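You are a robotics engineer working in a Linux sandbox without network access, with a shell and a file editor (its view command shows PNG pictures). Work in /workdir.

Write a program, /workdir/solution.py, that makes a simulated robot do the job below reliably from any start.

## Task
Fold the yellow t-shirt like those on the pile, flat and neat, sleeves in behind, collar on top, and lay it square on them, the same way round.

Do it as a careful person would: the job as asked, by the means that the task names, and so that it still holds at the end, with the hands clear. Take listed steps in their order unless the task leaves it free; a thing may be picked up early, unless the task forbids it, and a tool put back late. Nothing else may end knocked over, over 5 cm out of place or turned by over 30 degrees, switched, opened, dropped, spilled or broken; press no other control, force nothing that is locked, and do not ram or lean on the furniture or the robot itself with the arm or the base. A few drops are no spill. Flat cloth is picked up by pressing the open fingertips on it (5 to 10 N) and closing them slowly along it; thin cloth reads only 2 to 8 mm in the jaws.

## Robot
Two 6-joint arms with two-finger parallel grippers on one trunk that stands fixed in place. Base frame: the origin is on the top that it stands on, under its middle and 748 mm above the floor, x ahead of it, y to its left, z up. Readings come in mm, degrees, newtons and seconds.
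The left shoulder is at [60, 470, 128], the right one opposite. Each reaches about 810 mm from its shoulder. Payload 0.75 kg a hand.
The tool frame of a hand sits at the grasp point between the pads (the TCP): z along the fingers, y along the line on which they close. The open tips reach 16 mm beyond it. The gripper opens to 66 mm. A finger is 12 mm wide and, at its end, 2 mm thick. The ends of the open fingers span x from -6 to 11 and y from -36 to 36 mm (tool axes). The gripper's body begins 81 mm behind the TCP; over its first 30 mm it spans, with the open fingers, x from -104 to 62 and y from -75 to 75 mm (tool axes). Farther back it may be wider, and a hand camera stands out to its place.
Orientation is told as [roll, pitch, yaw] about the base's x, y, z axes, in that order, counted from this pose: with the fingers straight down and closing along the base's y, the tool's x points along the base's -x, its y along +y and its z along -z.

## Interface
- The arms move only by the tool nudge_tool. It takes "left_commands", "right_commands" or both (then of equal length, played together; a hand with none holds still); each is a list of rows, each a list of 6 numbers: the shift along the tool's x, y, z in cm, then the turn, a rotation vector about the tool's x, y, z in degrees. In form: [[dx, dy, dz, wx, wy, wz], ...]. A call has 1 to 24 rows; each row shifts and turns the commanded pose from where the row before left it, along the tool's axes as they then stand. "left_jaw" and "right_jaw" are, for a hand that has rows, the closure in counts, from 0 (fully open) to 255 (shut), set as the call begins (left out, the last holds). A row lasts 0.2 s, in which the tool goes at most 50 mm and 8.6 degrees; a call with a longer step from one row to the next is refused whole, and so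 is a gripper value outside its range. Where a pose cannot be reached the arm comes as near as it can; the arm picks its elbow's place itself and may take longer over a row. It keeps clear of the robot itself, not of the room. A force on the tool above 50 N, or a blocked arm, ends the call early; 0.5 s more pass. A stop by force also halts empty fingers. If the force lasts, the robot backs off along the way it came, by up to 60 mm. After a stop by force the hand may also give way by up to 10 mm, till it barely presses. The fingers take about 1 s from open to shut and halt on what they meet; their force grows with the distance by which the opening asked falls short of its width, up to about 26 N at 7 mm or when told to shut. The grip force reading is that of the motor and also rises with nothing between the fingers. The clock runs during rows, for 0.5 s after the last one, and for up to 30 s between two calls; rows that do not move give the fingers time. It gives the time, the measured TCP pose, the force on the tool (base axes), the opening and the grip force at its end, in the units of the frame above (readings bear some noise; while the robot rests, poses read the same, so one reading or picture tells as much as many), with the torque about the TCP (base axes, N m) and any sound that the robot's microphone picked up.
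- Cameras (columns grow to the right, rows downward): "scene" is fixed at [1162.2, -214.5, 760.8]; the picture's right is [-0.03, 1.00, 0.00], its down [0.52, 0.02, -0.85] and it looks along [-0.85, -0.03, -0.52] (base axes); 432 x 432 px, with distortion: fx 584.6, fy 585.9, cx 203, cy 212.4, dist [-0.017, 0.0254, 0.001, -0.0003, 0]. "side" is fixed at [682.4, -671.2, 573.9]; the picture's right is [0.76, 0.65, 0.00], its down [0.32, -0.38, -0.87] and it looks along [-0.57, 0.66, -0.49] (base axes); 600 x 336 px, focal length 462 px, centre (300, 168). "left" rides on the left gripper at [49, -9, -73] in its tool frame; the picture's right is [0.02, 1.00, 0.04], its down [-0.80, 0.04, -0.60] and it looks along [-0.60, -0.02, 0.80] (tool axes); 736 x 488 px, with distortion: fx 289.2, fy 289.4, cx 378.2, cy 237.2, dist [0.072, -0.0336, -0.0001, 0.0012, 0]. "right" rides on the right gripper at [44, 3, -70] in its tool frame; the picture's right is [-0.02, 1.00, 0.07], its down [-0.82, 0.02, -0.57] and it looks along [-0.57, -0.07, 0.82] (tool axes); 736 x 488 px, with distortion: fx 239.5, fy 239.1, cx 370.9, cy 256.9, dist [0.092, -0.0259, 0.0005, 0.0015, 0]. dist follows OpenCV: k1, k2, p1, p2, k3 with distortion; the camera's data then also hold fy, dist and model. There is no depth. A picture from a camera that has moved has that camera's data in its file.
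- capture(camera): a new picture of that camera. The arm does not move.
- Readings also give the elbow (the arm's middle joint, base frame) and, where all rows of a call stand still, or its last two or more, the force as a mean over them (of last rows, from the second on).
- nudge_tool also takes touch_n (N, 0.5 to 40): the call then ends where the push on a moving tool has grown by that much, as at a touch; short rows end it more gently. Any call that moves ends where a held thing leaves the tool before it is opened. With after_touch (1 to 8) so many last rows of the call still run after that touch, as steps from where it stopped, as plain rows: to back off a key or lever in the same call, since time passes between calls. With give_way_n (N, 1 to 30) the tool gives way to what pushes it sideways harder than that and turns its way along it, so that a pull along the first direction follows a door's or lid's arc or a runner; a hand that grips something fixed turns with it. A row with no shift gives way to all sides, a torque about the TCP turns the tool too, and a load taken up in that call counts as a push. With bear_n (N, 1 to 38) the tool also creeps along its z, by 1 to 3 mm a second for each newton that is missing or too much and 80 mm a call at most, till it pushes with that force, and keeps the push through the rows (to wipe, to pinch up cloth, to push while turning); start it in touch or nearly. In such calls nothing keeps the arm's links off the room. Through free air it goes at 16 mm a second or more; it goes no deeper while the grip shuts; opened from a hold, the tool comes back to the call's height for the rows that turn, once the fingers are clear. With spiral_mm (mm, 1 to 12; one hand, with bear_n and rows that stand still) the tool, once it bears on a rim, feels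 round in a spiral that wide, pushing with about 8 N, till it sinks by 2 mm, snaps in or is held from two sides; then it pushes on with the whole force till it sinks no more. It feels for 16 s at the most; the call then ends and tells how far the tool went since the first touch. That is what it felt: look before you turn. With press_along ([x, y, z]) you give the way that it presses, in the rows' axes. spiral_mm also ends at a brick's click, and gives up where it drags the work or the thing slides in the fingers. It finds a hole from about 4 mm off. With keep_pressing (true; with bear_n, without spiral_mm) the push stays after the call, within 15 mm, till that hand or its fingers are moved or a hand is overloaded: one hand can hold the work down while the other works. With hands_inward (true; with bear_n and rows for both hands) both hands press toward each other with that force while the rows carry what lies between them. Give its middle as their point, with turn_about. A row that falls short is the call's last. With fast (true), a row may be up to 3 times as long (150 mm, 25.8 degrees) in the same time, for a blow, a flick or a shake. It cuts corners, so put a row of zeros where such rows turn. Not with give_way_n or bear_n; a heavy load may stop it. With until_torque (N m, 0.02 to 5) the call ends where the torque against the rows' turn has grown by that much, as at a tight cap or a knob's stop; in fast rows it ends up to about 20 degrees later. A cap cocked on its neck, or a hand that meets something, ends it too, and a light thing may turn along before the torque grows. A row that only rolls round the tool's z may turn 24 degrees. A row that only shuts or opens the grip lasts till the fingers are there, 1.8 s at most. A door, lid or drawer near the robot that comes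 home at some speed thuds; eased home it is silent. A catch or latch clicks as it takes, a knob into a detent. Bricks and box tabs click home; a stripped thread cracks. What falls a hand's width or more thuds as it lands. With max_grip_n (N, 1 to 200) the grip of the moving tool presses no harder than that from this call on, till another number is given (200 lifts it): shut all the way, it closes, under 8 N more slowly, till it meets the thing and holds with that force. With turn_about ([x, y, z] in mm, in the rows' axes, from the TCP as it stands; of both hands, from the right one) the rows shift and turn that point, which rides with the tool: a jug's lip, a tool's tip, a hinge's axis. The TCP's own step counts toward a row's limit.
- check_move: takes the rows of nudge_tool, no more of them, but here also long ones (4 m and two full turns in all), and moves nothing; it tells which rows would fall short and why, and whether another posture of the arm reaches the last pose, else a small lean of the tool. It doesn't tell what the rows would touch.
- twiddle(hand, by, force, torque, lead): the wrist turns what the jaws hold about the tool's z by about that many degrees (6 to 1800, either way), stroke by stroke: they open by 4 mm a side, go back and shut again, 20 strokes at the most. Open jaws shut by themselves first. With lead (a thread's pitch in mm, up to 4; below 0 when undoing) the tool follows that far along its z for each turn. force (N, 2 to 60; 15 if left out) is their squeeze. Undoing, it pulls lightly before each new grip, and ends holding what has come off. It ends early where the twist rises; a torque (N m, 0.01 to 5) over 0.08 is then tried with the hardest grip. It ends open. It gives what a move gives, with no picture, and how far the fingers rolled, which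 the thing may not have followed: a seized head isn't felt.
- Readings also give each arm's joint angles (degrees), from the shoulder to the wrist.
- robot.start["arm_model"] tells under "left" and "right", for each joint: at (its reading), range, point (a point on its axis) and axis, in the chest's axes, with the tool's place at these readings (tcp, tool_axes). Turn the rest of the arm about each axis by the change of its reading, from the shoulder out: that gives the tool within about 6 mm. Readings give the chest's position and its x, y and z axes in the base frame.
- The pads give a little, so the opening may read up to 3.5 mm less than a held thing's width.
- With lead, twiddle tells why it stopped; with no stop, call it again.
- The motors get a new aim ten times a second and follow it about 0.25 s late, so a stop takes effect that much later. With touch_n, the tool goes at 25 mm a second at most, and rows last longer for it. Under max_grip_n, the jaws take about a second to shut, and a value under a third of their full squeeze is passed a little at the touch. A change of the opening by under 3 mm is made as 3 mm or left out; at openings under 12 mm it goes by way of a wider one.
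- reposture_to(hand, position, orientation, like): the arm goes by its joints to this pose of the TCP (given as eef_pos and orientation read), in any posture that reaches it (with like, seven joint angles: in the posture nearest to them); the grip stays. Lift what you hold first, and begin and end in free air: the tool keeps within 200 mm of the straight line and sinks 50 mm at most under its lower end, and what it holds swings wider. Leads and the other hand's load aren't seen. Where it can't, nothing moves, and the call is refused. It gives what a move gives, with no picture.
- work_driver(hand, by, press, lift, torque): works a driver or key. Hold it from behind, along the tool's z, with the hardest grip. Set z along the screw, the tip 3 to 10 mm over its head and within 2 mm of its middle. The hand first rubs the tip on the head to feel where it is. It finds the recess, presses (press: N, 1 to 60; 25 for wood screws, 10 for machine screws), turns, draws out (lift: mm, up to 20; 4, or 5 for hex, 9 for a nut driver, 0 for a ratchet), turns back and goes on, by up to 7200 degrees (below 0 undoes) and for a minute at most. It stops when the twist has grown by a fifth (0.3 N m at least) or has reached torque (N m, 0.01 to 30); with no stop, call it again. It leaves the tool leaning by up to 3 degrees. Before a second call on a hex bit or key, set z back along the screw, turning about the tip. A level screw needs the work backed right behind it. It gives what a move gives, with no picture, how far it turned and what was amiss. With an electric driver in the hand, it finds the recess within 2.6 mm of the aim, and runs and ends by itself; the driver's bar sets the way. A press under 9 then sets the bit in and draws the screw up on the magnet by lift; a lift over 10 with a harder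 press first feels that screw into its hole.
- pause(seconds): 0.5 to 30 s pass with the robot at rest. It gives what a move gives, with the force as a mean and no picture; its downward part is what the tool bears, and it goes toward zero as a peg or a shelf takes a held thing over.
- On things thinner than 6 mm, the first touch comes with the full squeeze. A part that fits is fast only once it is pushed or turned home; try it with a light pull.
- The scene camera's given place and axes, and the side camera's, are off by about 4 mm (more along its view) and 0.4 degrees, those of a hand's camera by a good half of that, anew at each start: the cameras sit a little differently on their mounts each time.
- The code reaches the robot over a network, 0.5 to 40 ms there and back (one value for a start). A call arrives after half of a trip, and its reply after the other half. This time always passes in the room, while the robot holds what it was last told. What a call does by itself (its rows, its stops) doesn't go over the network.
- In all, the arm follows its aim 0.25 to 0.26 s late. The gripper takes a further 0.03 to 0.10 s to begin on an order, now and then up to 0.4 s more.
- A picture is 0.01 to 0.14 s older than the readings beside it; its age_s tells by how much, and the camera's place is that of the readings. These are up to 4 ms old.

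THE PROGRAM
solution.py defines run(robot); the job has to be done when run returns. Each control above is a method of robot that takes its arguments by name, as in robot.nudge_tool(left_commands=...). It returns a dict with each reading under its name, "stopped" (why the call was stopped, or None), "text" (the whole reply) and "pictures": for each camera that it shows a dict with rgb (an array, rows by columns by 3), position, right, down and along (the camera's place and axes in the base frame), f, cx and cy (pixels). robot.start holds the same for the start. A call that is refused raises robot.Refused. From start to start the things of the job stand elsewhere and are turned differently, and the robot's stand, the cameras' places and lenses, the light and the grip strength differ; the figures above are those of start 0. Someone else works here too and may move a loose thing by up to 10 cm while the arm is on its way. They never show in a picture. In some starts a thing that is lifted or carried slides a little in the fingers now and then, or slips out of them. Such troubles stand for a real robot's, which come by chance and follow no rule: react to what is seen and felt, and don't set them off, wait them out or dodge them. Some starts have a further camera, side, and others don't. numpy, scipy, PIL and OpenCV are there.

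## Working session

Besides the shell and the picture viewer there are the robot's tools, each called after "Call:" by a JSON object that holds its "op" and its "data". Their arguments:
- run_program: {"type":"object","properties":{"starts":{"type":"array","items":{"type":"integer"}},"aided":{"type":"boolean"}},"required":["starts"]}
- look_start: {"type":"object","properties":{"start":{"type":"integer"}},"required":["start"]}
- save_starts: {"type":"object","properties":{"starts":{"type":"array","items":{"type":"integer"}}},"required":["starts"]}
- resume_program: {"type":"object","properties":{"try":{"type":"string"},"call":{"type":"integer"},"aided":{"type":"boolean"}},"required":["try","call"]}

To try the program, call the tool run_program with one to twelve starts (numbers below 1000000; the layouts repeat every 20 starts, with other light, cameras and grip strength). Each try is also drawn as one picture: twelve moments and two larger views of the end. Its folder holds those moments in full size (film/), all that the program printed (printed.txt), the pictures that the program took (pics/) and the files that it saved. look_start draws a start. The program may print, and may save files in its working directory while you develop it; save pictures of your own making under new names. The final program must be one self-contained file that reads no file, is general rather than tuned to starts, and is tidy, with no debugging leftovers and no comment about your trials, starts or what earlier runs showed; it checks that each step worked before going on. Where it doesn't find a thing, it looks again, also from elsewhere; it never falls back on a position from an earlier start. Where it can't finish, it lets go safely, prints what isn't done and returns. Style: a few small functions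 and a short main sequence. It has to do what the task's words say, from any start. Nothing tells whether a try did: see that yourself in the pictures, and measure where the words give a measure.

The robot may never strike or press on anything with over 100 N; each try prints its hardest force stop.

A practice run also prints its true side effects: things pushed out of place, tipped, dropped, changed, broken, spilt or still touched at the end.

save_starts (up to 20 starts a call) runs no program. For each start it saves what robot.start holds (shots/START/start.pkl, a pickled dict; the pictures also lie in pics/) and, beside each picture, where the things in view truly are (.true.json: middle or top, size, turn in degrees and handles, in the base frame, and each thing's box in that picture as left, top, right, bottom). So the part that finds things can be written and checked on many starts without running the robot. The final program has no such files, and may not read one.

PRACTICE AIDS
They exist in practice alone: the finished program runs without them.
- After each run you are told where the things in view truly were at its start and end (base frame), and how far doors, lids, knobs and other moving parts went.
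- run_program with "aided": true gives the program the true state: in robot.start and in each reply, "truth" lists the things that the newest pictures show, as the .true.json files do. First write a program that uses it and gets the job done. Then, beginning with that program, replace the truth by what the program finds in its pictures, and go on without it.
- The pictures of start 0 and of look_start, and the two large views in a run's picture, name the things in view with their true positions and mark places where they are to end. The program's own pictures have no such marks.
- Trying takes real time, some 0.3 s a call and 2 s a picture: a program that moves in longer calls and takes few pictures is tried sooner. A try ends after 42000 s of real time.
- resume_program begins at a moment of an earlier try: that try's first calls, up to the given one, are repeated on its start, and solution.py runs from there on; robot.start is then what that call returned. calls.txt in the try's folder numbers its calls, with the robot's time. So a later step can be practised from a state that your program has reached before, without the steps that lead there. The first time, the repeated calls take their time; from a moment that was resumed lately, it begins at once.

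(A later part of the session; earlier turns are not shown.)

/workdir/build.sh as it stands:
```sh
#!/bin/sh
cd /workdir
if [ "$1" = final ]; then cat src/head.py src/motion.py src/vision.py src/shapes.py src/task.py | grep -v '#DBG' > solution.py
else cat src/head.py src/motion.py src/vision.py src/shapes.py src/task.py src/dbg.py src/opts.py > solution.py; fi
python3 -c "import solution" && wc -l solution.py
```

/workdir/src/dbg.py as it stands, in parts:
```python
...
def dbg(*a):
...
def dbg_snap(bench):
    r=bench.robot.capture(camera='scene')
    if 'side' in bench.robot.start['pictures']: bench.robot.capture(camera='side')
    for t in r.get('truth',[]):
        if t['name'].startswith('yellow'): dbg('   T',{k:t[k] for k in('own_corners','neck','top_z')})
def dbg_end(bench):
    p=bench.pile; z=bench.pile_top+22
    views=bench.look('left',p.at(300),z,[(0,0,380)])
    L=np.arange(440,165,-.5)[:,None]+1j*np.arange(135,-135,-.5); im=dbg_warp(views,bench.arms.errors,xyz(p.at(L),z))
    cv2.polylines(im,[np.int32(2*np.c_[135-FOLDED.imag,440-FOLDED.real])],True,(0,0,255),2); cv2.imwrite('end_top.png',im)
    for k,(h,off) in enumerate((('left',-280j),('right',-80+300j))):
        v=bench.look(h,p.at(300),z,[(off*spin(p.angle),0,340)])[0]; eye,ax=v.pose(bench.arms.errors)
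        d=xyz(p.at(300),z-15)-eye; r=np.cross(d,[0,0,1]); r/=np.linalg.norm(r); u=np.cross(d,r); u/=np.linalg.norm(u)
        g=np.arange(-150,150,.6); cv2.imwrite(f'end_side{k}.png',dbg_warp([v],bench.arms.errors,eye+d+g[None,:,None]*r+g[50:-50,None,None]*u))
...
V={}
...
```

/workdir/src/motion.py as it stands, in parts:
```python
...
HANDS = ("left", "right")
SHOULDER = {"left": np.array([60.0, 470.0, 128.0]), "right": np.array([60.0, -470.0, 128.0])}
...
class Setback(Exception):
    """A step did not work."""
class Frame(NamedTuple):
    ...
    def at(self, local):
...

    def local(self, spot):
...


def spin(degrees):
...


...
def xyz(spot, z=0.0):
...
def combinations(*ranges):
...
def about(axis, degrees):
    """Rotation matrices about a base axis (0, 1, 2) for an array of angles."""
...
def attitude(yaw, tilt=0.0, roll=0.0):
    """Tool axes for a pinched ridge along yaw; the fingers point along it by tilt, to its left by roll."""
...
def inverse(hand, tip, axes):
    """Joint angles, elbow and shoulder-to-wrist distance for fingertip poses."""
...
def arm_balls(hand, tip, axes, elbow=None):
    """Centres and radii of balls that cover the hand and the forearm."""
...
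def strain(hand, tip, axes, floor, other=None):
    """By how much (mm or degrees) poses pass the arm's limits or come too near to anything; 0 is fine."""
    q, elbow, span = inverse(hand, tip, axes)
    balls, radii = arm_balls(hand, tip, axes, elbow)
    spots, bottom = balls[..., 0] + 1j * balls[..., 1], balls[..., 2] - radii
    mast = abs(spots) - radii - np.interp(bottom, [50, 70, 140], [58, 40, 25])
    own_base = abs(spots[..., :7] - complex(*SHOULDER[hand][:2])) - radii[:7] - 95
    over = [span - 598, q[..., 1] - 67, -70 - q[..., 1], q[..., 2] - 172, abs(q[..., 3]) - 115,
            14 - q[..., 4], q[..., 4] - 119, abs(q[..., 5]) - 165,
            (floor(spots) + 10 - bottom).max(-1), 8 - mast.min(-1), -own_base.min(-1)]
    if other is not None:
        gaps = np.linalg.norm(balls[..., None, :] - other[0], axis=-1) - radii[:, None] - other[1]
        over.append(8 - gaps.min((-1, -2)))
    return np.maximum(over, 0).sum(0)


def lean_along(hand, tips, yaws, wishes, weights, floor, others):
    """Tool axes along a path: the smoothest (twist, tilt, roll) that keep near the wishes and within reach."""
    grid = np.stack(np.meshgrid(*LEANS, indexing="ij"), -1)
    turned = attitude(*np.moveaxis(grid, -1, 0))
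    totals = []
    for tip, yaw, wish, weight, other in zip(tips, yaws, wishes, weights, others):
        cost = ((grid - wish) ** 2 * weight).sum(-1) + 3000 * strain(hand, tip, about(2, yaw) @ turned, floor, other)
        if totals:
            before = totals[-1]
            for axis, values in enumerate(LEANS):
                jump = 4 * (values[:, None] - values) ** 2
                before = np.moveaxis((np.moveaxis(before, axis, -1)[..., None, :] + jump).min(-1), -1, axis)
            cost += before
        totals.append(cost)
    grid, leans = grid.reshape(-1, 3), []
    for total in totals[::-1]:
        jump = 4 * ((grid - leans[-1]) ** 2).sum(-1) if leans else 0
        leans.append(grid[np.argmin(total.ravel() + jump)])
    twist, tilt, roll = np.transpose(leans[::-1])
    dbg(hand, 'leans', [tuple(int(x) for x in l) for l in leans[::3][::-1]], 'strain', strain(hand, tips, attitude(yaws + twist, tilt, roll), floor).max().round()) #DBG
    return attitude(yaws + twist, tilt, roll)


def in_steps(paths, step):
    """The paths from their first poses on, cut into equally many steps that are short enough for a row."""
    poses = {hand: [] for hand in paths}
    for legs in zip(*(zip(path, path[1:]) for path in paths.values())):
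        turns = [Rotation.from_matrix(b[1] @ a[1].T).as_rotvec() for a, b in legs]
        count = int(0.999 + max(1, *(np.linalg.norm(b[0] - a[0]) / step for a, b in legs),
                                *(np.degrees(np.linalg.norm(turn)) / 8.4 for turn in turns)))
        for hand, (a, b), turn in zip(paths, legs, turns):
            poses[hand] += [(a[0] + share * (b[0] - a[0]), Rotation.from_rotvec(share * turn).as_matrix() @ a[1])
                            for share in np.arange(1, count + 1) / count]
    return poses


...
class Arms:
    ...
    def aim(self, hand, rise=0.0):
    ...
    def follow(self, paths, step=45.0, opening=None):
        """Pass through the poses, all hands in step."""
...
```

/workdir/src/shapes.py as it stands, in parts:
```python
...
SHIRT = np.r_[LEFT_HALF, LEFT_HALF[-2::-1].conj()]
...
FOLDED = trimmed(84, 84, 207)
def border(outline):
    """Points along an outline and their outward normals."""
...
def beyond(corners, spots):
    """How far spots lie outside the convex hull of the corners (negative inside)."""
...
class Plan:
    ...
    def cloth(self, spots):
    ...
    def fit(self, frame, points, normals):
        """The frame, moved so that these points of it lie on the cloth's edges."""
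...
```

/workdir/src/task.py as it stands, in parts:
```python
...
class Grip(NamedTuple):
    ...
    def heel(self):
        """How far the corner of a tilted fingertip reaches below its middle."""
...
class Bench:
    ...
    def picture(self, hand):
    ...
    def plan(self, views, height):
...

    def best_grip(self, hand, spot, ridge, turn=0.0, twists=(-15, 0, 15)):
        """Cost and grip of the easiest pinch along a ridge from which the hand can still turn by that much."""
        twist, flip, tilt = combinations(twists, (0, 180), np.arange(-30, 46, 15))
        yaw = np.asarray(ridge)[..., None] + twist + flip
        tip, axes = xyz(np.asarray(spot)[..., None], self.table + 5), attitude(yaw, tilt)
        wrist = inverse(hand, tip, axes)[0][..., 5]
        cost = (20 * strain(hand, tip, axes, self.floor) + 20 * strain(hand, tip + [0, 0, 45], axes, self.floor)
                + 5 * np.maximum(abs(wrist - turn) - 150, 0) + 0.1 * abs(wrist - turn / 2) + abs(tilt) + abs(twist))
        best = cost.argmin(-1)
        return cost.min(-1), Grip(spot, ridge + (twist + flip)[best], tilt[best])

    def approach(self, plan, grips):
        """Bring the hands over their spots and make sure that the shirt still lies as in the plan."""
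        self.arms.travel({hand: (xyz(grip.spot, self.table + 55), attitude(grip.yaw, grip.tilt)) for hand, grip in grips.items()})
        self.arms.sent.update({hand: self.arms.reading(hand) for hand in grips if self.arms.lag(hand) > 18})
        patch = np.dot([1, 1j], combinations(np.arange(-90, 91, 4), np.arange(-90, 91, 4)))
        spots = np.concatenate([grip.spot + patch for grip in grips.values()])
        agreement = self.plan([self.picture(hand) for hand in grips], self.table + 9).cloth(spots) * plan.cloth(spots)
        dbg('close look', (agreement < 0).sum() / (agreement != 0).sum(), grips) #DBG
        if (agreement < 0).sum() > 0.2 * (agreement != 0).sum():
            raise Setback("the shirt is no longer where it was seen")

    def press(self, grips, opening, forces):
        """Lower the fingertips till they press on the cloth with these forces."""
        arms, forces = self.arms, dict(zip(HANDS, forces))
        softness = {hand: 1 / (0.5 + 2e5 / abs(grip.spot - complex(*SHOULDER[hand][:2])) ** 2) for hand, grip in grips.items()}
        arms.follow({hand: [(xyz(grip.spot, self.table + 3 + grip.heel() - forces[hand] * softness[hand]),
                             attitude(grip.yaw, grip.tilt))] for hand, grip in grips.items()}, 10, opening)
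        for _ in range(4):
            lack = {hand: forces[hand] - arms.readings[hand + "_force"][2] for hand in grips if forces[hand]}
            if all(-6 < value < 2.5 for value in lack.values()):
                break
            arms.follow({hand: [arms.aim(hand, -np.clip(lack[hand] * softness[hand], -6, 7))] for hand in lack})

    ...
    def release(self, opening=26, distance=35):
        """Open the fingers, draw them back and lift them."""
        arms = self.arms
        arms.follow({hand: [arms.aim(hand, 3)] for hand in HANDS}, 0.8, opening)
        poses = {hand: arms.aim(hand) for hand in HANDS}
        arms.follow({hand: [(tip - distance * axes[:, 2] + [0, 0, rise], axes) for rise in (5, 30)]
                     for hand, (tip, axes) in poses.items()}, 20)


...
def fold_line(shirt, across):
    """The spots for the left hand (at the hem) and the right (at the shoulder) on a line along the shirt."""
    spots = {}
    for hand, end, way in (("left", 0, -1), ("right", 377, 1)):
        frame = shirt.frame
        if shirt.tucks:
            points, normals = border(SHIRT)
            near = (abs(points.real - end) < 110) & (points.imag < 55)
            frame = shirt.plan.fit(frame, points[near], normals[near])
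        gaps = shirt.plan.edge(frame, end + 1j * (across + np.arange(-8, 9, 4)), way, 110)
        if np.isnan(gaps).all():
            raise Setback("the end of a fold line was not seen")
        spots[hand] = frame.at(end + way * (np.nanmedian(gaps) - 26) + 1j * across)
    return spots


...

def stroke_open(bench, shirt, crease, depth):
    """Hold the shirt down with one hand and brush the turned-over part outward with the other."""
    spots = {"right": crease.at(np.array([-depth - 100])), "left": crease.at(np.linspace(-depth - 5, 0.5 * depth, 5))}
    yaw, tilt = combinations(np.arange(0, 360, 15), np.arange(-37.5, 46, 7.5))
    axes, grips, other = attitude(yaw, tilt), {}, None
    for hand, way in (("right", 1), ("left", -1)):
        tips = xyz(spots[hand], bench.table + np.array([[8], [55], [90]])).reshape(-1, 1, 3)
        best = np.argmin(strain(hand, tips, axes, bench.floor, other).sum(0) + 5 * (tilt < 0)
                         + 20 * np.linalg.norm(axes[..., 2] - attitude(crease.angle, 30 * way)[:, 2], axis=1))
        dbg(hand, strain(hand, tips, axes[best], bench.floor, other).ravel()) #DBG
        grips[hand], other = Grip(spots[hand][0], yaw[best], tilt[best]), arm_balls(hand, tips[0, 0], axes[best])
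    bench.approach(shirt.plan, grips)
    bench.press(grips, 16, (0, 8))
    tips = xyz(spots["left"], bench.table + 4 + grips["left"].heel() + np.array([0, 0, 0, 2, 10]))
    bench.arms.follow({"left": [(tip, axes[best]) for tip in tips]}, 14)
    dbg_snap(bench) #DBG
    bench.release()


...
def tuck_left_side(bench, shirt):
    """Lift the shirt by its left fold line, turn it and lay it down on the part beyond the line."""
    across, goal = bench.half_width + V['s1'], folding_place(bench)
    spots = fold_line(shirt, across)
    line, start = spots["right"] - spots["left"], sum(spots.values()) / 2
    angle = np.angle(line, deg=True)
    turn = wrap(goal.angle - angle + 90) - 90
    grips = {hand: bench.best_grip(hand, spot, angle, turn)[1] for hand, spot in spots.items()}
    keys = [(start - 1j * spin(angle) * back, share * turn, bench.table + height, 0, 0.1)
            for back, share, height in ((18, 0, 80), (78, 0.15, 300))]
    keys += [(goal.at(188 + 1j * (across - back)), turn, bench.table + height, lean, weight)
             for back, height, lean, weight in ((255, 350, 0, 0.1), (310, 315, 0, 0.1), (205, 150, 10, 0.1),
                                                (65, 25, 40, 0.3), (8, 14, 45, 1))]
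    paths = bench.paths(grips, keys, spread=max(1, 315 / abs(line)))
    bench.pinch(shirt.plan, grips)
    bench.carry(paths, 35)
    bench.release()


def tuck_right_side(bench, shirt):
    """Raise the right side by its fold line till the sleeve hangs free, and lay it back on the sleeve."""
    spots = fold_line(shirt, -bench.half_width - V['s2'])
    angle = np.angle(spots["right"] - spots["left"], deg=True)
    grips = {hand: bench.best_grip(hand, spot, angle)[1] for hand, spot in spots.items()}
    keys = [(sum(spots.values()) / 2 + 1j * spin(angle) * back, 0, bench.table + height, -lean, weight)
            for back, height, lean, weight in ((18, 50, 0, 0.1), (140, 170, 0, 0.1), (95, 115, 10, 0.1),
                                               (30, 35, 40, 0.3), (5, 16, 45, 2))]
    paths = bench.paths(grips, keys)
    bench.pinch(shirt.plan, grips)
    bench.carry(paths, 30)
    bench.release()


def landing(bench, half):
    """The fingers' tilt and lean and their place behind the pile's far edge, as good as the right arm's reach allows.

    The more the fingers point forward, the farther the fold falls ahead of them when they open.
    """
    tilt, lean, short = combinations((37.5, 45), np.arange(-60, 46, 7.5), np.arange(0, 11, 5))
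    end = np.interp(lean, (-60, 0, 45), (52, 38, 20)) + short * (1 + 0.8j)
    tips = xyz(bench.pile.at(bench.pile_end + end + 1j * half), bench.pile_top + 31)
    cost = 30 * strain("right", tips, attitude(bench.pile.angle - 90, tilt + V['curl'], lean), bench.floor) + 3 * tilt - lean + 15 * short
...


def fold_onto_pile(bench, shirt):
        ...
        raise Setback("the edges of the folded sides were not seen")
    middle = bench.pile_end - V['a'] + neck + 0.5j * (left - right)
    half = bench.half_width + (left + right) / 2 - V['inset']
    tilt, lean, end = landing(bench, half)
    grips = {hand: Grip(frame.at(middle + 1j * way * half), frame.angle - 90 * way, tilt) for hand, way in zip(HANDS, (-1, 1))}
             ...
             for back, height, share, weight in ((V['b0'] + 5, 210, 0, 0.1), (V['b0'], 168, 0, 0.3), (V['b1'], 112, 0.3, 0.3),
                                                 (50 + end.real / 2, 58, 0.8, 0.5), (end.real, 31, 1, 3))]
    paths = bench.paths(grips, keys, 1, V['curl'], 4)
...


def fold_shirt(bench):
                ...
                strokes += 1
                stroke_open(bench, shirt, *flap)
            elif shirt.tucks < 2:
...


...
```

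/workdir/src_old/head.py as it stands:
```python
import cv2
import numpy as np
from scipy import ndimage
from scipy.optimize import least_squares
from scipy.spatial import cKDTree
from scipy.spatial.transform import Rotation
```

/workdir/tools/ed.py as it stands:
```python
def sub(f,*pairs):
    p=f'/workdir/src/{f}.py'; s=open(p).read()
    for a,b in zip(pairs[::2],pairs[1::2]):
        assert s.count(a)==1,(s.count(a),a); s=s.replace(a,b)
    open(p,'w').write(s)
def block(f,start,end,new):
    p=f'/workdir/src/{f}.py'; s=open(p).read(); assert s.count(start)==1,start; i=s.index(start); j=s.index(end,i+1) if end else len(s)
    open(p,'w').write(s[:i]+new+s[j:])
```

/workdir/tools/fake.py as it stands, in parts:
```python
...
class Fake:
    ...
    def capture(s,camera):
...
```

```bash
cd /workdir && cat > /tmp/e.py <<'E'
exec(open('/workdir/tools/ed.py').read())
sub('motion','span - 598','span - 600','14 - q[..., 4]','12 - q[..., 4]',
'''    totals = []
''','''    totals, wrist = [], None
''','''        if totals:
            before = totals[-1]
''','''        wrists = inverse(hand, tip, about(2, yaw) @ turned)[0][..., 5]
        if totals:
            before = totals[-1]
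''','''            cost += before
        totals.append(cost)
''','''            cost += before + 1e6 * (abs(wrists - wrist) > 120)
        totals.append(cost)
        wrist = wrists.flat[cost.argmin()]
''','''def in_steps''','''def softness(hand, spot):
    """By how many mm a newton lifts the hand at that spot."""
    return 1 / (0.5 + 2e5 / abs(spot - complex(*SHOULDER[hand][:2])) ** 2)


def in_steps''')
block('task','    def best_grip','    def approach','''    def best_grip(self, hand, spot, ridge, turn=0.0, other=None):
        """Cost and grip of the easiest pinch along a ridge from which the hand can still turn by that much."""
        twist, flip, tilt = combinations(np.arange(-30, 31, 10), (0, 180), np.arange(-30, 46, 7.5))
        yaw = np.asarray(ridge)[..., None] + twist + flip
        tip, axes = xyz(np.asarray(spot)[..., None], self.table + 5), attitude(yaw, tilt)
        wrist = inverse(hand, tip, axes)[0][..., 5]
        cost = (sum(20 * strain(hand, tip + [0, 0, rise], axes, self.floor, other) for rise in (0, 45))
                + 5 * np.maximum(abs(wrist - turn) - 150, 0) + 0.1 * abs(wrist - turn / 2) + abs(tilt) + twist ** 2 / 12)
        best = cost.argmin(-1)
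        return cost.min(-1), Grip(spot, ridge + (twist + flip)[best], tilt[best])

    def line_grips(self, spots, turn=0.0):
        """Grips for both hands along the line through their spots, with room between the arms."""
        ridge = np.angle(spots["right"] - spots["left"], deg=True)
        right = self.best_grip("right", spots["right"], ridge, turn)[1]
        balls, radii = arm_balls("right", xyz(right.spot, self.table + 25), attitude(right.yaw, right.tilt))
        dbg('cost', self.best_grip("left", spots["left"], ridge, turn, (balls, radii + 10))[0]) #DBG
        return {"left": self.best_grip("left", spots["left"], ridge, turn, (balls, radii + 10))[1], "right": right}

''')
block('task','        patch = np.dot([1, 1j], combinations(np.arange(-90','    def press','''        patch = np.dot([1, 1j], combinations(np.arange(-140, 141, 5), np.arange(-140, 141, 5)))
        spots = np.concatenate([grip.spot + patch for grip in grips.values()])
        expected = np.fix(1.01 * plan.cloth(spots + 18 * spin(np.arange(0, 360, 45))[:, None]).mean(0))
        agreement = self.plan([self.picture(hand) for hand in grips], self.table + 10).cloth(spots) * expected
        agreement = agreement[(agreement != 0) & (beyond(self.pile.at(FOLDED), spots) > 40)]
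        dbg('close look', np.mean(agreement < 0), grips) #DBG
        if (agreement < 0).sum() > 0.2 * len(agreement):
            raise Setback("the shirt is no longer where it was seen")

''')
sub('task','''        softness = {hand: 1 / (0.5 + 2e5 / abs(grip.spot - complex(*SHOULDER[hand][:2])) ** 2) for hand, grip in grips.items()}
''','''        give = {hand: softness(hand, grip.spot) for hand, grip in grips.items()}
''','forces[hand] * softness[hand]','forces[hand] * give[hand]','lack[hand] * softness[hand]','lack[hand] * give[hand]',
'''        arms.follow({hand: [arms.aim(hand, 3)] for hand in HANDS}, 0.8, opening)
''','''        rises = {hand: 2 + 14 * softness(hand, complex(*arms.aim(hand)[0][:2])) ** 2 for hand in HANDS}
        arms.follow({hand: [arms.aim(hand, rise)] for hand, rise in rises.items()}, max(rises.values()) / 4, opening)
''',
'''        frame = shirt.frame
        if shirt.tucks:
            points, normals = border(SHIRT)
            near = (abs(points.real - end) < 110) & (points.imag < 55)
            frame = shirt.plan.fit(frame, points[near], normals[near])
''','''        points, normals = border(SHIRT)
        outward = points.imag * np.sign(across)
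        near = (abs(points.real - end) < 90) & (outward > (-55 if shirt.tucks or way < 0 else -999)) & (outward < (999 if shirt.tucks else 160))
        frame = shirt.plan.fit(shirt.frame, points[near], normals[near])
        dbg('local', shirt.frame.local(frame.at(end + 1j * across)) - end - 1j * across) #DBG
''',
'def stroke_open(bench, shirt, crease, depth):','def stroke_open(bench, shirt, crease, depth, clearance):',
'np.linspace(-depth - 5, 0.5 * depth, 5)','np.linspace(-depth - 5, 0.4 * depth, 5)',
'bench.table + 4 + grips["left"].heel() + np.array([0, 0, 0, 2, 10])','bench.table + clearance + grips["left"].heel() + np.array([0, 0, 1, 8, 20])',
'stroke_open(bench, shirt, *flap)','stroke_open(bench, shirt, *flap, clearance=9 - 2 * strokes)',
'''    grips = {hand: bench.best_grip(hand, spot, angle, turn)[1] for hand, spot in spots.items()}
''','''    grips = bench.line_grips(spots, turn)
''','''    grips = {hand: bench.best_grip(hand, spot, angle)[1] for hand, spot in spots.items()}
''','''    grips = bench.line_grips(spots)
''','self.table + 3 + grip.heel() - forces[hand] * give[hand]','self.table + (3 if forces[hand] else 7) + grip.heel() - forces[hand] * give[hand]',
'''np.arange(0, 11, 5))
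    end = np.interp(lean, (-60, 0, 45), (52, 38, 20)) + short * (1 + 0.8j)
''','''np.arange(0, 19, 3))
    end = np.interp(lean, (-60, 45), (36, 18)) + short * (1 + 0.7j)
''','''+ neck + 0.5j * (left - right)
    half = bench.half_width + (left + right) / 2 - V['inset']
''','''+ neck + 0.5j * (left - right) - 3j
    half = 84 - V['inset'] + 1.7 * (bench.half_width + (left + right) / 2 - 84)
''','(50 + end.real / 2, 58, 0.8, 0.5)','(42 + end.real / 2, 58, 0.8, 0.5)')
sub('dbg',"('own_corners','neck','top_z')","('own_corners','neck','top_z')",
'''    L=np.arange(440,165,-.5)''','''    T=bench.robot.capture(camera='left').get('truth',[]) if 'truth' in bench.robot.start else []
    P=sorted([t for t in T if t['name'].startswith('folded')],key=lambda t:-t['centre'][2]); F=Frame(complex(*P[0]['centre'][:2]),P[0]['yaw']+90) if P else Frame(p.at(303),p.angle)
    for t in T:
        if t['name'].startswith('yellow'): dbg('END',{k:[F.local(complex(*c[:2])) for c in np.reshape(t[k],(-1,3))] for k in('centre','corners','own_corners','neck')},round(t['top_z']-bench.table-62),t['lies_open'],'pile',F.local(p.at(303)))
    L=np.arange(440,165,-.5)''')
E
python3 /tmp/e.py; cat > src/opts.py <<'E'
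BASE=dict(a=10,inset=36,s1=10,s2=5,curl=15,b0=188,b1=105,ro=38)
OPTS={}
E
./build.sh; (python3 tools/fake.py 3 5 1 12 19 & python3 tools/fake.py 8 15 7 13 18; wait) | xargs; for n in 3 5 12 19 1 8 15 13 18; do echo == $n $(grep -E "^cost|^place|SETB|^travel" /tmp/fake$n/log.txt | cut -c1-150); grep -A9 -m1 "^cost" /tmp/fake$n/log.txt | grep "^close";  grep -A2 "^landing" /tmp/fake$n/log.txt | cut -c1-170; done
```

```text
905 solution.py
3 clock 223.1 cpu 11 5 clock 213.1 cpu 11 1 clock 206.2 cpu 10 12 clock 201.4 cpu 11 19 clock 201.2 cpu 11 8 clock 248.2 cpu 14 15 clock 219.7 cpu 14 7 clock 261.8 cpu 13 13 clock 223.9 cpu 12 18 clock 253.0 cpu 14
== 3 place (267,-132) -97.5 43.2 cost 10.1 cost 2.5
close look 0.00 {left:[(229,-95) -3.7 7.5] right:[(547,-115) -3.7 7.5]}
landing 37.5 -30.0 (31,0) 142.5
left leans [[0 45 -22] [0 45 -22] [0 52 -15] [0 52 0] [0 52 7] [0 52 7] [0 52 15] [0 52 22]] strain 0.00
right leans [[0 45 0] [0 52 -7] [0 52 -15] [0 52 -15] [0 52 -15] [0 52 -15] [0 52 -15] [0 52 -22]] strain 0.00
== 5 place (321,-132) -97.5 73.0 cost 9.9 cost 3.2
close look 0.00 {left:[(252,-92) -3.5 7.5] right:[(571,-111) 176.5 -15.0]}
landing 37.5 -60.0 (36,0) 172.5
left leans [[0 45 0] [0 52 -7] [0 52 0] [0 52 7] [0 52 15] [0 52 22] [0 52 30] [0 52 37]] strain 0.00
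right leans [[0 45 0] [0 52 -22] [0 52 -30] [0 52 -30] [0 52 -30] [0 52 -30] [0 52 -37] [0 52 -60]] strain 0.00
== 12 place (267,-96) -90.0 4.4 cost 3.2 cost 1.58
close look 0.00 {left:[(220,-90) 6.7 0.00] right:[(539,-52) 16.7 15.0]}
landing 37.5 -37.5 (32,0) 150.0
left leans [[0 37 0] [0 37 -15] [0 52 -22] [0 52 0] [0 52 7] [0 52 15] [0 52 22] [0 52 22]] strain 0.00
right leans [[0 45 0] [0 52 -22] [0 52 -22] [0 52 -22] [0 52 -22] [0 52 -22] [0 52 -22] [0 52 -37]] strain 0.00
== 19 place (285,-96) -90.0 5.0 cost 10.2 cost 1.82
close look 0.00 {left:[(265,-1) -1.44 7.5] right:[(585,-9) 8.6 45.0]}
landing 45.0 -52.5 (35,0) 253.6
left leans [[0 45 0] [0 45 0] [0 45 -7] [0 60 0] [0 60 7] [0 60 15] [0 60 15] [0 60 30] [0 60 30]] strain 0.00
right leans [[0 52 0] [0 52 -22] [0 60 -37] [0 60 -30] [0 60 -30] [0 60 -30] [0 60 -30] [0 60 -37] [0 67 -45]] strain 1.00
== 1 place (267,-168) -105.0 86.1 cost 68.7 travel [143 9 66 70] cost 3.5
close look 0.00 {left:[(155,-185) 60.1 -30.0] right:[(400,21) 220.1 -7.5]}
landing 37.5 -22.5 (30,0) 135.0
left leans [[0 45 -7] [0 45 -7] [0 52 -15] [0 52 -7] [0 52 7] [0 52 7] [0 52 15] [7 52 30]] strain 0.00
right leans [[0 45 0] [0 52 0] [0 52 -15] [0 52 -15] [0 52 -15] [0 52 -15] [0 52 -15] [0 52 -22]] strain 0.00
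== 8 place (357,-132) -97.5 91.5 cost 104.3 travel [173 8 93 43] cost 3.6
close look 0.00 {left:[(154,-175) 61.1 -30.0] right:[(397,36) 221.1 -7.5]}
landing 37.5 15.0 (23,0) 97.5
left leans [[0 37 0] [0 52 0] [0 52 -15] [0 52 0] [0 52 0] [0 52 0] [0 52 7] [0 52 30] [0 30 7]] strain 0.00
right leans [[0 37 0] [0 52 -22] [0 52 -45] [0 52 -37] [0 52 -15] [0 52 0] [0 52 0] [0 52 7] [0 52 7]] strain 0.00
== 15 place (267,-150) -97.5 63.3 cost 68.9 travel [143 8 81 81] cost 2.5
close look 0.00 {left:[(148,-180) 58.5 -30.0] right:[(399,20) 218.5 -7.5]}
landing 37.5 -15.0 (28,0) 127.5
left leans [[0 45 -7] [0 45 -15] [0 52 -30] [0 52 -22] [0 52 0] [0 52 7] [0 52 15] [0 45 30]] strain 0.00
right leans [[0 45 0] [0 52 -7] [0 52 -22] [0 52 -15] [0 52 -15] [0 52 -15] [0 52 -15] [0 52 -15]] strain 0.00
== 13 place (285,-114) -90.0 15.3 cost 62.6 travel [170 8 74 37] cost 1.74
close look 0.00 {left:[(139,-172) 58.8 -22.5] right:[(388,29) 38.8 7.5]}
landing 37.5 45.0 (18,0) 67.5
left leans [[0 37 0] [0 45 0] [0 45 -15] [0 52 -15] [0 52 0] [0 52 0] [0 52 7] [0 45 30] [0 22 -7]] strain 0.00
right leans [[0 37 0] [0 52 -15] [0 52 -37] [0 52 -22] [0 52 0] [0 52 22] [0 52 37] [0 52 37] [0 52 37]] strain 0.00
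== 18 place (321,-114) -90.0 36.3 cost 63.9 travel [178 8 70 79] travel [10 21 32 43] cost 2.2
close look 0.00 {left:[(144,-154) 59.5 -22.5] right:[(392,50) 219.5 -15.0]}
landing 37.5 -22.5 (30,0) 136.3
left leans [[0 45 0] [0 52 -7] [0 52 0] [0 52 0] [0 52 7] [0 52 7] [0 52 22] [7 45 30]] strain 0.00
right leans [[0 45 -15] [0 52 -37] [0 52 -45] [0 52 -22] [0 52 -22] [0 52 -22] [0 52 -22] [0 52 -22]] strain 0.00
```

```bash
cd /workdir && cat src/head.py src/motion.py src/vision.py
```

```text
"""Fold a t-shirt with two arms and lay it on the pile of folded ones.

The shirt stays face up. Both hands pinch it on a fold line and lay it down so that the part beyond
the line ends up underneath: one side, then the other, then the lower half, which is done on the pile.
Places on the table are complex numbers (x + iy, mm); in the shirt's own frame the real part runs from
the middle of the hem to the collar and the imaginary part to the left.
"""
import re
from typing import NamedTuple

import cv2
import numpy as np
from scipy import ndimage
from scipy.spatial import ConvexHull, cKDTree
from scipy.spatial.transform import Rotation

# ---------------------------------------------------------------- geometry and arms

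HANDS = ("left", "right")
SHOULDER = {"left": np.array([60.0, 470.0, 128.0]), "right": np.array([60.0, -470.0, 128.0])}
UPPER_ARM, FOREARM, HAND, ELBOW_SET = 305.9, 300.0, 199.7, 11.3
TIP = np.array([2.5, 0.0, 16.0])
HAND_BALLS = np.array([[0, 0, -55, 25], [45, 0, -85, 22], [-78, 0, -102, 40], [0, 52, -100, 32],
                       [0, -52, -100, 32], [0, 0, -145, 42], [0, 0, -200, 42]], float)
JOINT_RANGE = np.array([[-172, -100, 16, -172, -100, -172], [172, 69, 175, 172, 124, 172]])
LEANS = (np.arange(-45, 46, 7.5), np.arange(-45, 76, 7.5), np.arange(-75, 76, 7.5))


class Setback(Exception):
    """A step did not work."""


class Frame(NamedTuple):
    origin: complex
    angle: float

    def at(self, local):
        return self.origin + spin(self.angle) * local

    def local(self, spot):
        return (spot - self.origin) / spin(self.angle)


def spin(degrees):
    return np.exp(1j * np.radians(degrees))


def wrap(degrees):
    return (degrees + 180) % 360 - 180


def xyz(spot, z=0.0):
    return np.stack(np.broadcast_arrays(np.real(spot), np.imag(spot), z), -1)


def combinations(*ranges):
    return [axis.ravel() for axis in np.meshgrid(*ranges, indexing="ij")]


def about(axis, degrees):
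    """Rotation matrices about a base axis (0, 1, 2) for an array of angles."""
    a = np.radians(np.asarray(degrees, float))
    i, j = (axis + 1) % 3, (axis + 2) % 3
    m = np.zeros(a.shape + (3, 3))
    m[..., axis, axis] = 1
    m[..., i, i] = m[..., j, j] = np.cos(a)
    m[..., j, i], m[..., i, j] = np.sin(a), -np.sin(a)
    return m


def attitude(yaw, tilt=0.0, roll=0.0):
    """Tool axes for a pinched ridge along yaw; the fingers point along it by tilt, to its left by roll."""
    return about(2, yaw) @ about(0, roll) @ about(1, 180 - np.asarray(tilt, float))


def forward(hand, q):
    """Fingertip position and tool axes for six joint angles."""
    waist = about(2, q[0])
    forearm = waist @ about(1, q[1] + q[2])
    axes = forearm @ about(2, q[3]) @ about(1, q[4]) @ about(2, q[5])
    wrist = SHOULDER[hand] + UPPER_ARM * (waist @ about(1, q[1] + ELBOW_SET))[:, 2] + FOREARM * forearm[:, 2]
    return wrist + axes @ (TIP + [0, 0, HAND]), axes


def inverse(hand, tip, axes):
    """Joint angles, elbow and shoulder-to-wrist distance for fingertip poses."""
    w = tip - axes @ (TIP + [0, 0, HAND]) - SHOULDER[hand]
    span = np.linalg.norm(w, axis=-1)
    waist = np.degrees(np.arctan2(w[..., 1], w[..., 0]))
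    line = np.degrees(np.arccos(w[..., 2] / span))

    def corner(near, far):
        return np.degrees(np.arccos(np.clip((near ** 2 + span ** 2 - far ** 2) / (2 * near * span), -1, 1)))

    upper, fore = line - corner(UPPER_ARM, FOREARM), line + corner(FOREARM, UPPER_ARM)
    m = np.swapaxes(about(2, waist) @ about(1, fore), -1, -2) @ axes
    wrist = np.degrees([np.arctan2(m[..., 1, 2], m[..., 0, 2]), np.arccos(np.clip(m[..., 2, 2], -1, 1)),
                        np.arctan2(m[..., 2, 1], -m[..., 2, 0])])
    elbow = SHOULDER[hand] + UPPER_ARM * (about(2, waist) @ about(1, upper))[..., 2]
    return np.stack([waist, upper - ELBOW_SET, fore - upper + ELBOW_SET, *wrist], -1), elbow, span


def arm_balls(hand, tip, axes, elbow=None):
    """Centres and radii of balls that cover the hand and the forearm."""
    elbow = inverse(hand, tip, axes)[1] if elbow is None else elbow
    balls = np.asarray(tip)[..., None, :] + (HAND_BALLS[:, :3] - TIP) @ np.swapaxes(axes, -1, -2)
    wrist = balls[..., -1:, :]
    forearm = wrist + np.linspace(0.2, 1, 5)[:, None] * (elbow[..., None, :] - wrist)
    return np.concatenate([balls, forearm], -2), np.r_[HAND_BALLS[:, 3], 40, 36, 32, 40, 48]


def strain(hand, tip, axes, floor, other=None):
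    """By how much (mm or degrees) poses pass the arm's limits or come too near to anything; 0 is fine."""
    q, elbow, span = inverse(hand, tip, axes)
    balls, radii = arm_balls(hand, tip, axes, elbow)
    spots, bottom = balls[..., 0] + 1j * balls[..., 1], balls[..., 2] - radii
    mast = abs(spots) - radii - np.interp(bottom, [50, 70, 140], [58, 40, 25])
    own_base = abs(spots[..., :7] - complex(*SHOULDER[hand][:2])) - radii[:7] - 95
    over = [span - 600, q[..., 1] - 67, -70 - q[..., 1], q[..., 2] - 172, abs(q[..., 3]) - 115,
            12 - q[..., 4], q[..., 4] - 119, abs(q[..., 5]) - 165,
            (floor(spots) + 10 - bottom).max(-1), 8 - mast.min(-1), -own_base.min(-1)]
    if other is not None:
        gaps = np.linalg.norm(balls[..., None, :] - other[0], axis=-1) - radii[:, None] - other[1]
        over.append(8 - gaps.min((-1, -2)))
    return np.maximum(over, 0).sum(0)


def lean_along(hand, tips, yaws, wishes, weights, floor, others):
    """Tool axes along a path: the smoothest (twist, tilt, roll) that keep near the wishes and within reach."""
    grid = np.stack(np.meshgrid(*LEANS, indexing="ij"), -1)
    turned = attitude(*np.moveaxis(grid, -1, 0))
    totals, wrist = [], None
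    for tip, yaw, wish, weight, other in zip(tips, yaws, wishes, weights, others):
        cost = ((grid - wish) ** 2 * weight).sum(-1) + 3000 * strain(hand, tip, about(2, yaw) @ turned, floor, other)
        wrists = inverse(hand, tip, about(2, yaw) @ turned)[0][..., 5]
        if totals:
            before = totals[-1]
            for axis, values in enumerate(LEANS):
                jump = 4 * (values[:, None] - values) ** 2
                before = np.moveaxis((np.moveaxis(before, axis, -1)[..., None, :] + jump).min(-1), -1, axis)
            cost += before + 1e6 * (abs(wrists - wrist) > 120)
        totals.append(cost)
        wrist = wrists.flat[cost.argmin()]
    grid, leans = grid.reshape(-1, 3), []
    for total in totals[::-1]:
        jump = 4 * ((grid - leans[-1]) ** 2).sum(-1) if leans else 0
        leans.append(grid[np.argmin(total.ravel() + jump)])
    twist, tilt, roll = np.transpose(leans[::-1])
    dbg(hand, 'leans', [tuple(int(x) for x in l) for l in leans[::3][::-1]], 'strain', strain(hand, tips, attitude(yaws + twist, tilt, roll), floor).max().round()) #DBG
    return attitude(yaws + twist, tilt, roll)


def softness(hand, spot):
    """By how many mm a newton lifts the hand at that spot."""
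    return 1 / (0.5 + 2e5 / abs(spot - complex(*SHOULDER[hand][:2])) ** 2)


def in_steps(paths, step):
    """The paths from their first poses on, cut into equally many steps that are short enough for a row."""
    poses = {hand: [] for hand in paths}
    for legs in zip(*(zip(path, path[1:]) for path in paths.values())):
        turns = [Rotation.from_matrix(b[1] @ a[1].T).as_rotvec() for a, b in legs]
        count = int(0.999 + max(1, *(np.linalg.norm(b[0] - a[0]) / step for a, b in legs),
                                *(np.degrees(np.linalg.norm(turn)) / 8.4 for turn in turns)))
        for hand, (a, b), turn in zip(paths, legs, turns):
            poses[hand] += [(a[0] + share * (b[0] - a[0]), Rotation.from_rotvec(share * turn).as_matrix() @ a[1])
                            for share in np.arange(1, count + 1) / count]
    return poses


PARKED = {"left": (np.array([330.0, 430.0, 280.0]), attitude(0)), "right": (np.array([330.0, -520.0, 280.0]), attitude(0))}


class Arms:
    """Both arms, moved by absolute fingertip poses that are corrected for the joints' errors."""

    def __init__(self, robot, floor):
        self.robot, self.floor = robot, floor
        self.errors = {hand: np.zeros(12) for hand in HANDS}
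        self.readings = dict(robot.pause(seconds=0.5))
        self.sent = {hand: self.reading(hand) for hand in HANDS}

    def reading(self, hand):
        axes = Rotation.from_euler("xyz", self.readings[hand + "_orientation"], degrees=True).as_matrix() @ attitude(0)
        return np.array(self.readings[hand + "_eef_pos"]) + axes @ TIP, axes

    def shifted(self, hand, pose, sign):
        """The true pose for one that the motors read (sign 1), or the reverse (-1), kept within the joints' range."""
        return forward(hand, np.clip(inverse(hand, *pose)[0] + sign * self.errors[hand][:6], *JOINT_RANGE))

    def aim(self, hand, rise=0.0):
        tip, axes = self.shifted(hand, self.sent[hand], 1)
        return tip + [0, 0, rise], axes

    def follow(self, paths, step=45.0, opening=None):
        """Pass through the poses, all hands in step."""
        paths = {hand: [self.shifted(hand, pose, -1) for pose in path] for hand, path in paths.items()}
        for _ in range(9):
            paths = in_steps({hand: [self.sent[hand], *path] for hand, path in paths.items()}, step)
            done = self.nudge({hand: path[:24] for hand, path in paths.items()}, opening)
            paths = {hand: path[done:] for hand, path in paths.items()}
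            if not any(paths.values()):
                return
        raise Setback("an arm could not follow its path")

    def nudge(self, poses, opening):
        """Send one call and return how many of its rows ran."""
        args = {}
        for hand, path in poses.items():
            args[hand + "_commands"] = [
                [*(r0.T @ (p1 - r1 @ TIP - p0 + r0 @ TIP) / 10).tolist(),
                 *Rotation.from_matrix(r0.T @ r1).as_rotvec(degrees=True).tolist()]
                for (p0, r0), (p1, r1) in zip([self.sent[hand], *path], path)]
            if opening is not None:
                args[hand + "_jaw"] = int(round(255 * (1 - opening / 66)))
        self.readings.update(self.robot.nudge_tool(**args))
        shortfalls = re.findall(r"(left|right) hand out of reach.*?row (\d+).*?short by ([\d.]+) mm", self.readings["text"])
        rows = min([*map(len, poses.values()), *(int(row) for _, row, _ in shortfalls)])
        self.sent.update({hand: path[rows - 1] for hand, path in poses.items()})
        log_move(self, poses) #DBG
        if self.readings["stopped"] or any(self.lag(hand) > 40 for hand in poses):
            self.sent.update({hand: self.reading(hand) for hand in poses})
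            raise Setback(self.readings["stopped"] or "an arm did not get where it was sent")
        self.sent.update({hand: self.reading(hand) for hand, _, short in shortfalls if float(short) > 5})
        return rows

    def lag(self, hand):
        return np.linalg.norm(self.reading(hand)[0] - self.sent[hand][0])

    def raised(self, hand, pose):
        """Joint angles for the pose, lifted clear of what lies on the table as far as the arm allows."""
        tips = pose[0] + np.linspace(0, 1, 8)[:, None] * [0, 0, max(0, 160 - pose[0][2])]
        return inverse(hand, tips[np.argmin(30 * strain(hand, tips, pose[1], self.floor) - tips[:, 2])], pose[1])[0]

    def route(self, hand, goal, aside):
        """Poses up, across and down to the goal; aside, the hand turns while the arm is swung outward."""
        first, last = self.raised(hand, self.aim(hand)), self.raised(hand, goal)
        joints = np.linspace(first, last, 4)
        if aside:
            joints[1:3] = first, last
            joints[1:3, 0] = -25 * np.sign(SHOULDER[hand][1])
        joints = [first, *(q for a, b in zip(joints, joints[1:]) for q in np.linspace(a, b, 4)[1:])]
        return [forward(hand, q) for q in joints] + [goal]

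    def travel(self, goals):
        """Move the empty, open hands to their goals; a hand with none is parked."""
        goals, options = {**PARKED, **goals}, []
        for aside in ((0, 0), (0, 1), (1, 0), (1, 1)):
            paths = {hand: self.route(hand, goals[hand], way) for hand, way in zip(HANDS, aside)}
            risk = sum(strain("left", *left, self.floor, arm_balls("right", *right)) + strain("right", *right, self.floor)
                       for left, right in zip(paths["left"][1:-2], paths["right"][1:-2]))
            options.append((risk + 8 * sum(aside), aside, paths))
        dbg('travel', [round(o[0]) for o in options]) if options[0][0] > 8 else 0 #DBG
        self.follow(min(options)[2], opening=66)


# ---------------------------------------------------------------- seeing

FINGER = np.array([[[13, 30, 19], [-8, 30, 19], [13, 40, 19]], [[22, 30, -75], [-18, 30, -75], [30, 85, -75]]], float)
ERROR_SIZES = np.array([1.0, 0.7, 0.8, 2.2, 1.6, 2.2, 2.5, 2.5, 3.0, 0.25, 0.25, 0.25])
CELL, CORNER, CELLS = 2.0, -150 - 700j, (500, 650)
EYE, GAZE = np.array([47.0, 0.0, -72.0]), np.array([-0.29, 0.0, 0.957])


class View:
    """A picture of a hand's camera, sorted into yellow cloth (1), hidden (0) and anything else (-1)."""

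    def __init__(self, hand, picture, tip, axes):
        self.hand, self.joints = hand, inverse(hand, tip, axes)[0]
        self.place = axes.T @ (picture["position"] - tip)
        self.facing = axes.T @ np.transpose([picture["right"], picture["down"], picture["along"]])
        self.lens = np.array([[picture["f"], 0, picture["cx"]], [0, picture.get("fy", picture["f"]), picture["cy"]], [0, 0, 1]])
        self.bend = np.array(picture.get("dist", np.zeros(5)), float)
        red, green, blue = cv2.split(cv2.GaussianBlur(picture["rgb"].astype(np.float32), (0, 0), 0.8) + 6)
        hidden = np.ones(red.shape, np.uint8)
        hidden[2:-2, 2:-2] = 0
        for side in (1, -1):
            finger = np.linspace(*FINGER * [1, side, 1], 30).reshape(-1, 3) - TIP
            spots = self.pixels((finger - self.place) @ self.facing, bent=False)
            cv2.fillConvexPoly(hidden, cv2.convexHull(spots[np.isfinite(spots[:, 0])].astype(np.int32)), 1)
        yellowness, redness = np.log(green / blue), np.log(red / green)
        sure = (redness > -0.15) & (redness < yellowness - 0.05) & (green > 45) & (hidden == 0)
        sure &= yellowness > np.clip(0.7 * np.percentile(yellowness * sure, 99), 0.25, 0.5)
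        level, tint, bright = np.median([yellowness[sure], redness[sure], green[sure]], 1) if sure.any() else (1, 0.3, 100)
        yellow = (yellowness - 1.5 * np.maximum(redness - tint, 0) > 0.5 * level) & (redness > -0.15) & (green > 0.25 * bright)
        dark = ((green < 0.3 * bright) & ~yellow).astype(np.uint8)
        hidden |= cv2.dilate(cv2.erode(dark, np.ones((9, 9))), np.ones((15, 15)))
        self.label = np.where(hidden, 0, np.where(yellow, 1, -1)).astype(np.float32)
        self.glow = green - blue

    def pixels(self, points, bent=True):
        """Picture places of points in the camera's frame; NaN where they are out of its sight."""
        x, y = np.moveaxis(points[..., :2] / np.where(points[..., 2:] > 1, points[..., 2:], np.nan), -1, 0)
        if bent:
            k1, k2, p1, p2, k3 = self.bend
            r = x * x + y * y
            gain = np.where((r < 4) & (3 * k1 * r + 5 * k2 * r * r > -0.6), 1 + r * (k1 + r * (k2 + r * k3)), np.nan)
            x, y = x * gain + 2 * p1 * x * y + p2 * (r + 2 * x * x), y * gain + 2 * p2 * x * y + p1 * (r + 2 * y * y)
        return np.stack([x, y], -1) * self.lens.diagonal()[:2] + self.lens[:2, 2]

    def pose(self, errors):
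        """Where the camera truly stood, given the errors of the joints and of the camera's mount."""
        error = errors[self.hand]
        tip, axes = forward(self.hand, self.joints + error[:6])
        return tip + axes @ (self.place + error[6:9]), axes @ Rotation.from_rotvec(error[9:], degrees=True).as_matrix() @ self.facing

    def labels(self, errors, points):
        eye, axes = self.pose(errors)
        spots = np.nan_to_num(self.pixels((points - eye) @ axes), nan=-9).astype(np.float32)
        return cv2.remap(self.label, spots, None, cv2.INTER_LINEAR)

    def edge_rays(self):
        """Pairs of rays, in the camera's frame, through points on the cloth's edges and a step along them."""
        pairs = [np.zeros((1, 2, 2))]
        blind = cv2.dilate((self.label == 0).astype(np.uint8), np.ones((9, 9)))
        for line in cv2.findContours((self.label > 0).astype(np.uint8), cv2.RETR_EXTERNAL, cv2.CHAIN_APPROX_NONE)[0]:
            if cv2.contourArea(line) > 600:
                line = line[:, 0]
                along = ndimage.gaussian_filter1d(line.astype(float), 3, axis=0, order=1, mode="wrap")
                along /= np.linalg.norm(along, axis=1, keepdims=True) + 1e-9
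                across, steps = along[:, ::-1] * [1, -1], np.arange(-3, 3.5, 0.5)
                slope = np.diff(sample(self.glow.T, line + steps[:, None, None] * across), axis=0) ** 2 + 1e-9
                exact = line + across * ((steps[1:] - 0.25) @ slope / slope.sum(0))[:, None]
                pairs.append(np.stack([exact, exact + along], 1)[blind[line[:, 1], line[:, 0]] == 0][::3])
        pairs = np.concatenate(pairs)
        flat = cv2.undistortPointsIter(pairs.reshape(-1, 1, 2), self.lens, self.bend, None, None, (3, 30, 1e-6))
        flat = flat.reshape(-1, 2, 2)[1:]
        return np.insert(flat[(flat[:, 0] ** 2).sum(1) < 2], 2, 1, axis=2)


def sample(image, points):
    return ndimage.map_coordinates(image, np.moveaxis(points, -1, 0), order=1, mode="nearest")


def calibrate(views, belongs):
    """Joint and camera errors and the cloth's height that make its edges agree in all views, and their misfit."""
    sizes = np.r_[ERROR_SIZES, ERROR_SIZES, 8.0]
    rays, state = [view.edge_rays() for view in views], np.zeros(25)

    def unpack(values):
        return dict(zip(HANDS, np.split((values * sizes)[:24], 2))), values[24] * sizes[24]

    def ground(values):
        errors, height = unpack(values)
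        cast = [(eye, pairs @ axes.T) for pairs, (eye, axes) in zip(rays, (view.pose(errors) for view in views))]
        return [eye[:2] + ray[..., :2] * (height - eye[2]) / np.minimum(ray[..., 2:], -1e-3) for eye, ray in cast]

    rays = [pairs[belongs(spots[:, 0] @ [1, 1j])] for pairs, spots in zip(rays, ground(state))]
    owner = np.repeat(np.arange(len(views)), [len(pairs) for pairs in rays])
    for slack in (30, 20, 12, 8, 5, 3, 2, 1.5, 1, 1, 1):
        spots, ahead = np.moveaxis(np.concatenate(ground(state)), 1, 0)
        normals = (ahead - spots)[:, ::-1] * [1, -1] / np.linalg.norm(ahead - spots, axis=1, keepdims=True)
        moves = np.stack([np.concatenate(ground(state + step))[:, 0] - spots for step in np.eye(25) / 100], -1) * 100
        keys, rows, gaps = np.c_[spots, (10 + 2 * slack) * normals], [], []
        for k in np.unique(owner):
            distance, nearest = cKDTree(keys[owner == k]).query(keys)
            i = np.flatnonzero((owner != k) & (distance < 5 + 2.5 * slack))
            j = np.flatnonzero(owner == k)[nearest[i]]
            rows.append(np.einsum("na,nab->nb", normals[j], moves[i] - moves[j]))
            gaps.append((normals[j] * (spots[i] - spots[j])).sum(1))
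        rows, gaps = np.concatenate(rows), np.concatenate(gaps)
        weighted = rows.T * 0.3 / len(views) / (slack ** 2 + gaps ** 2)
        state -= np.linalg.solve(weighted @ rows + np.eye(25), weighted @ gaps + state)
    return *unpack(state), np.median(abs(gaps))
```

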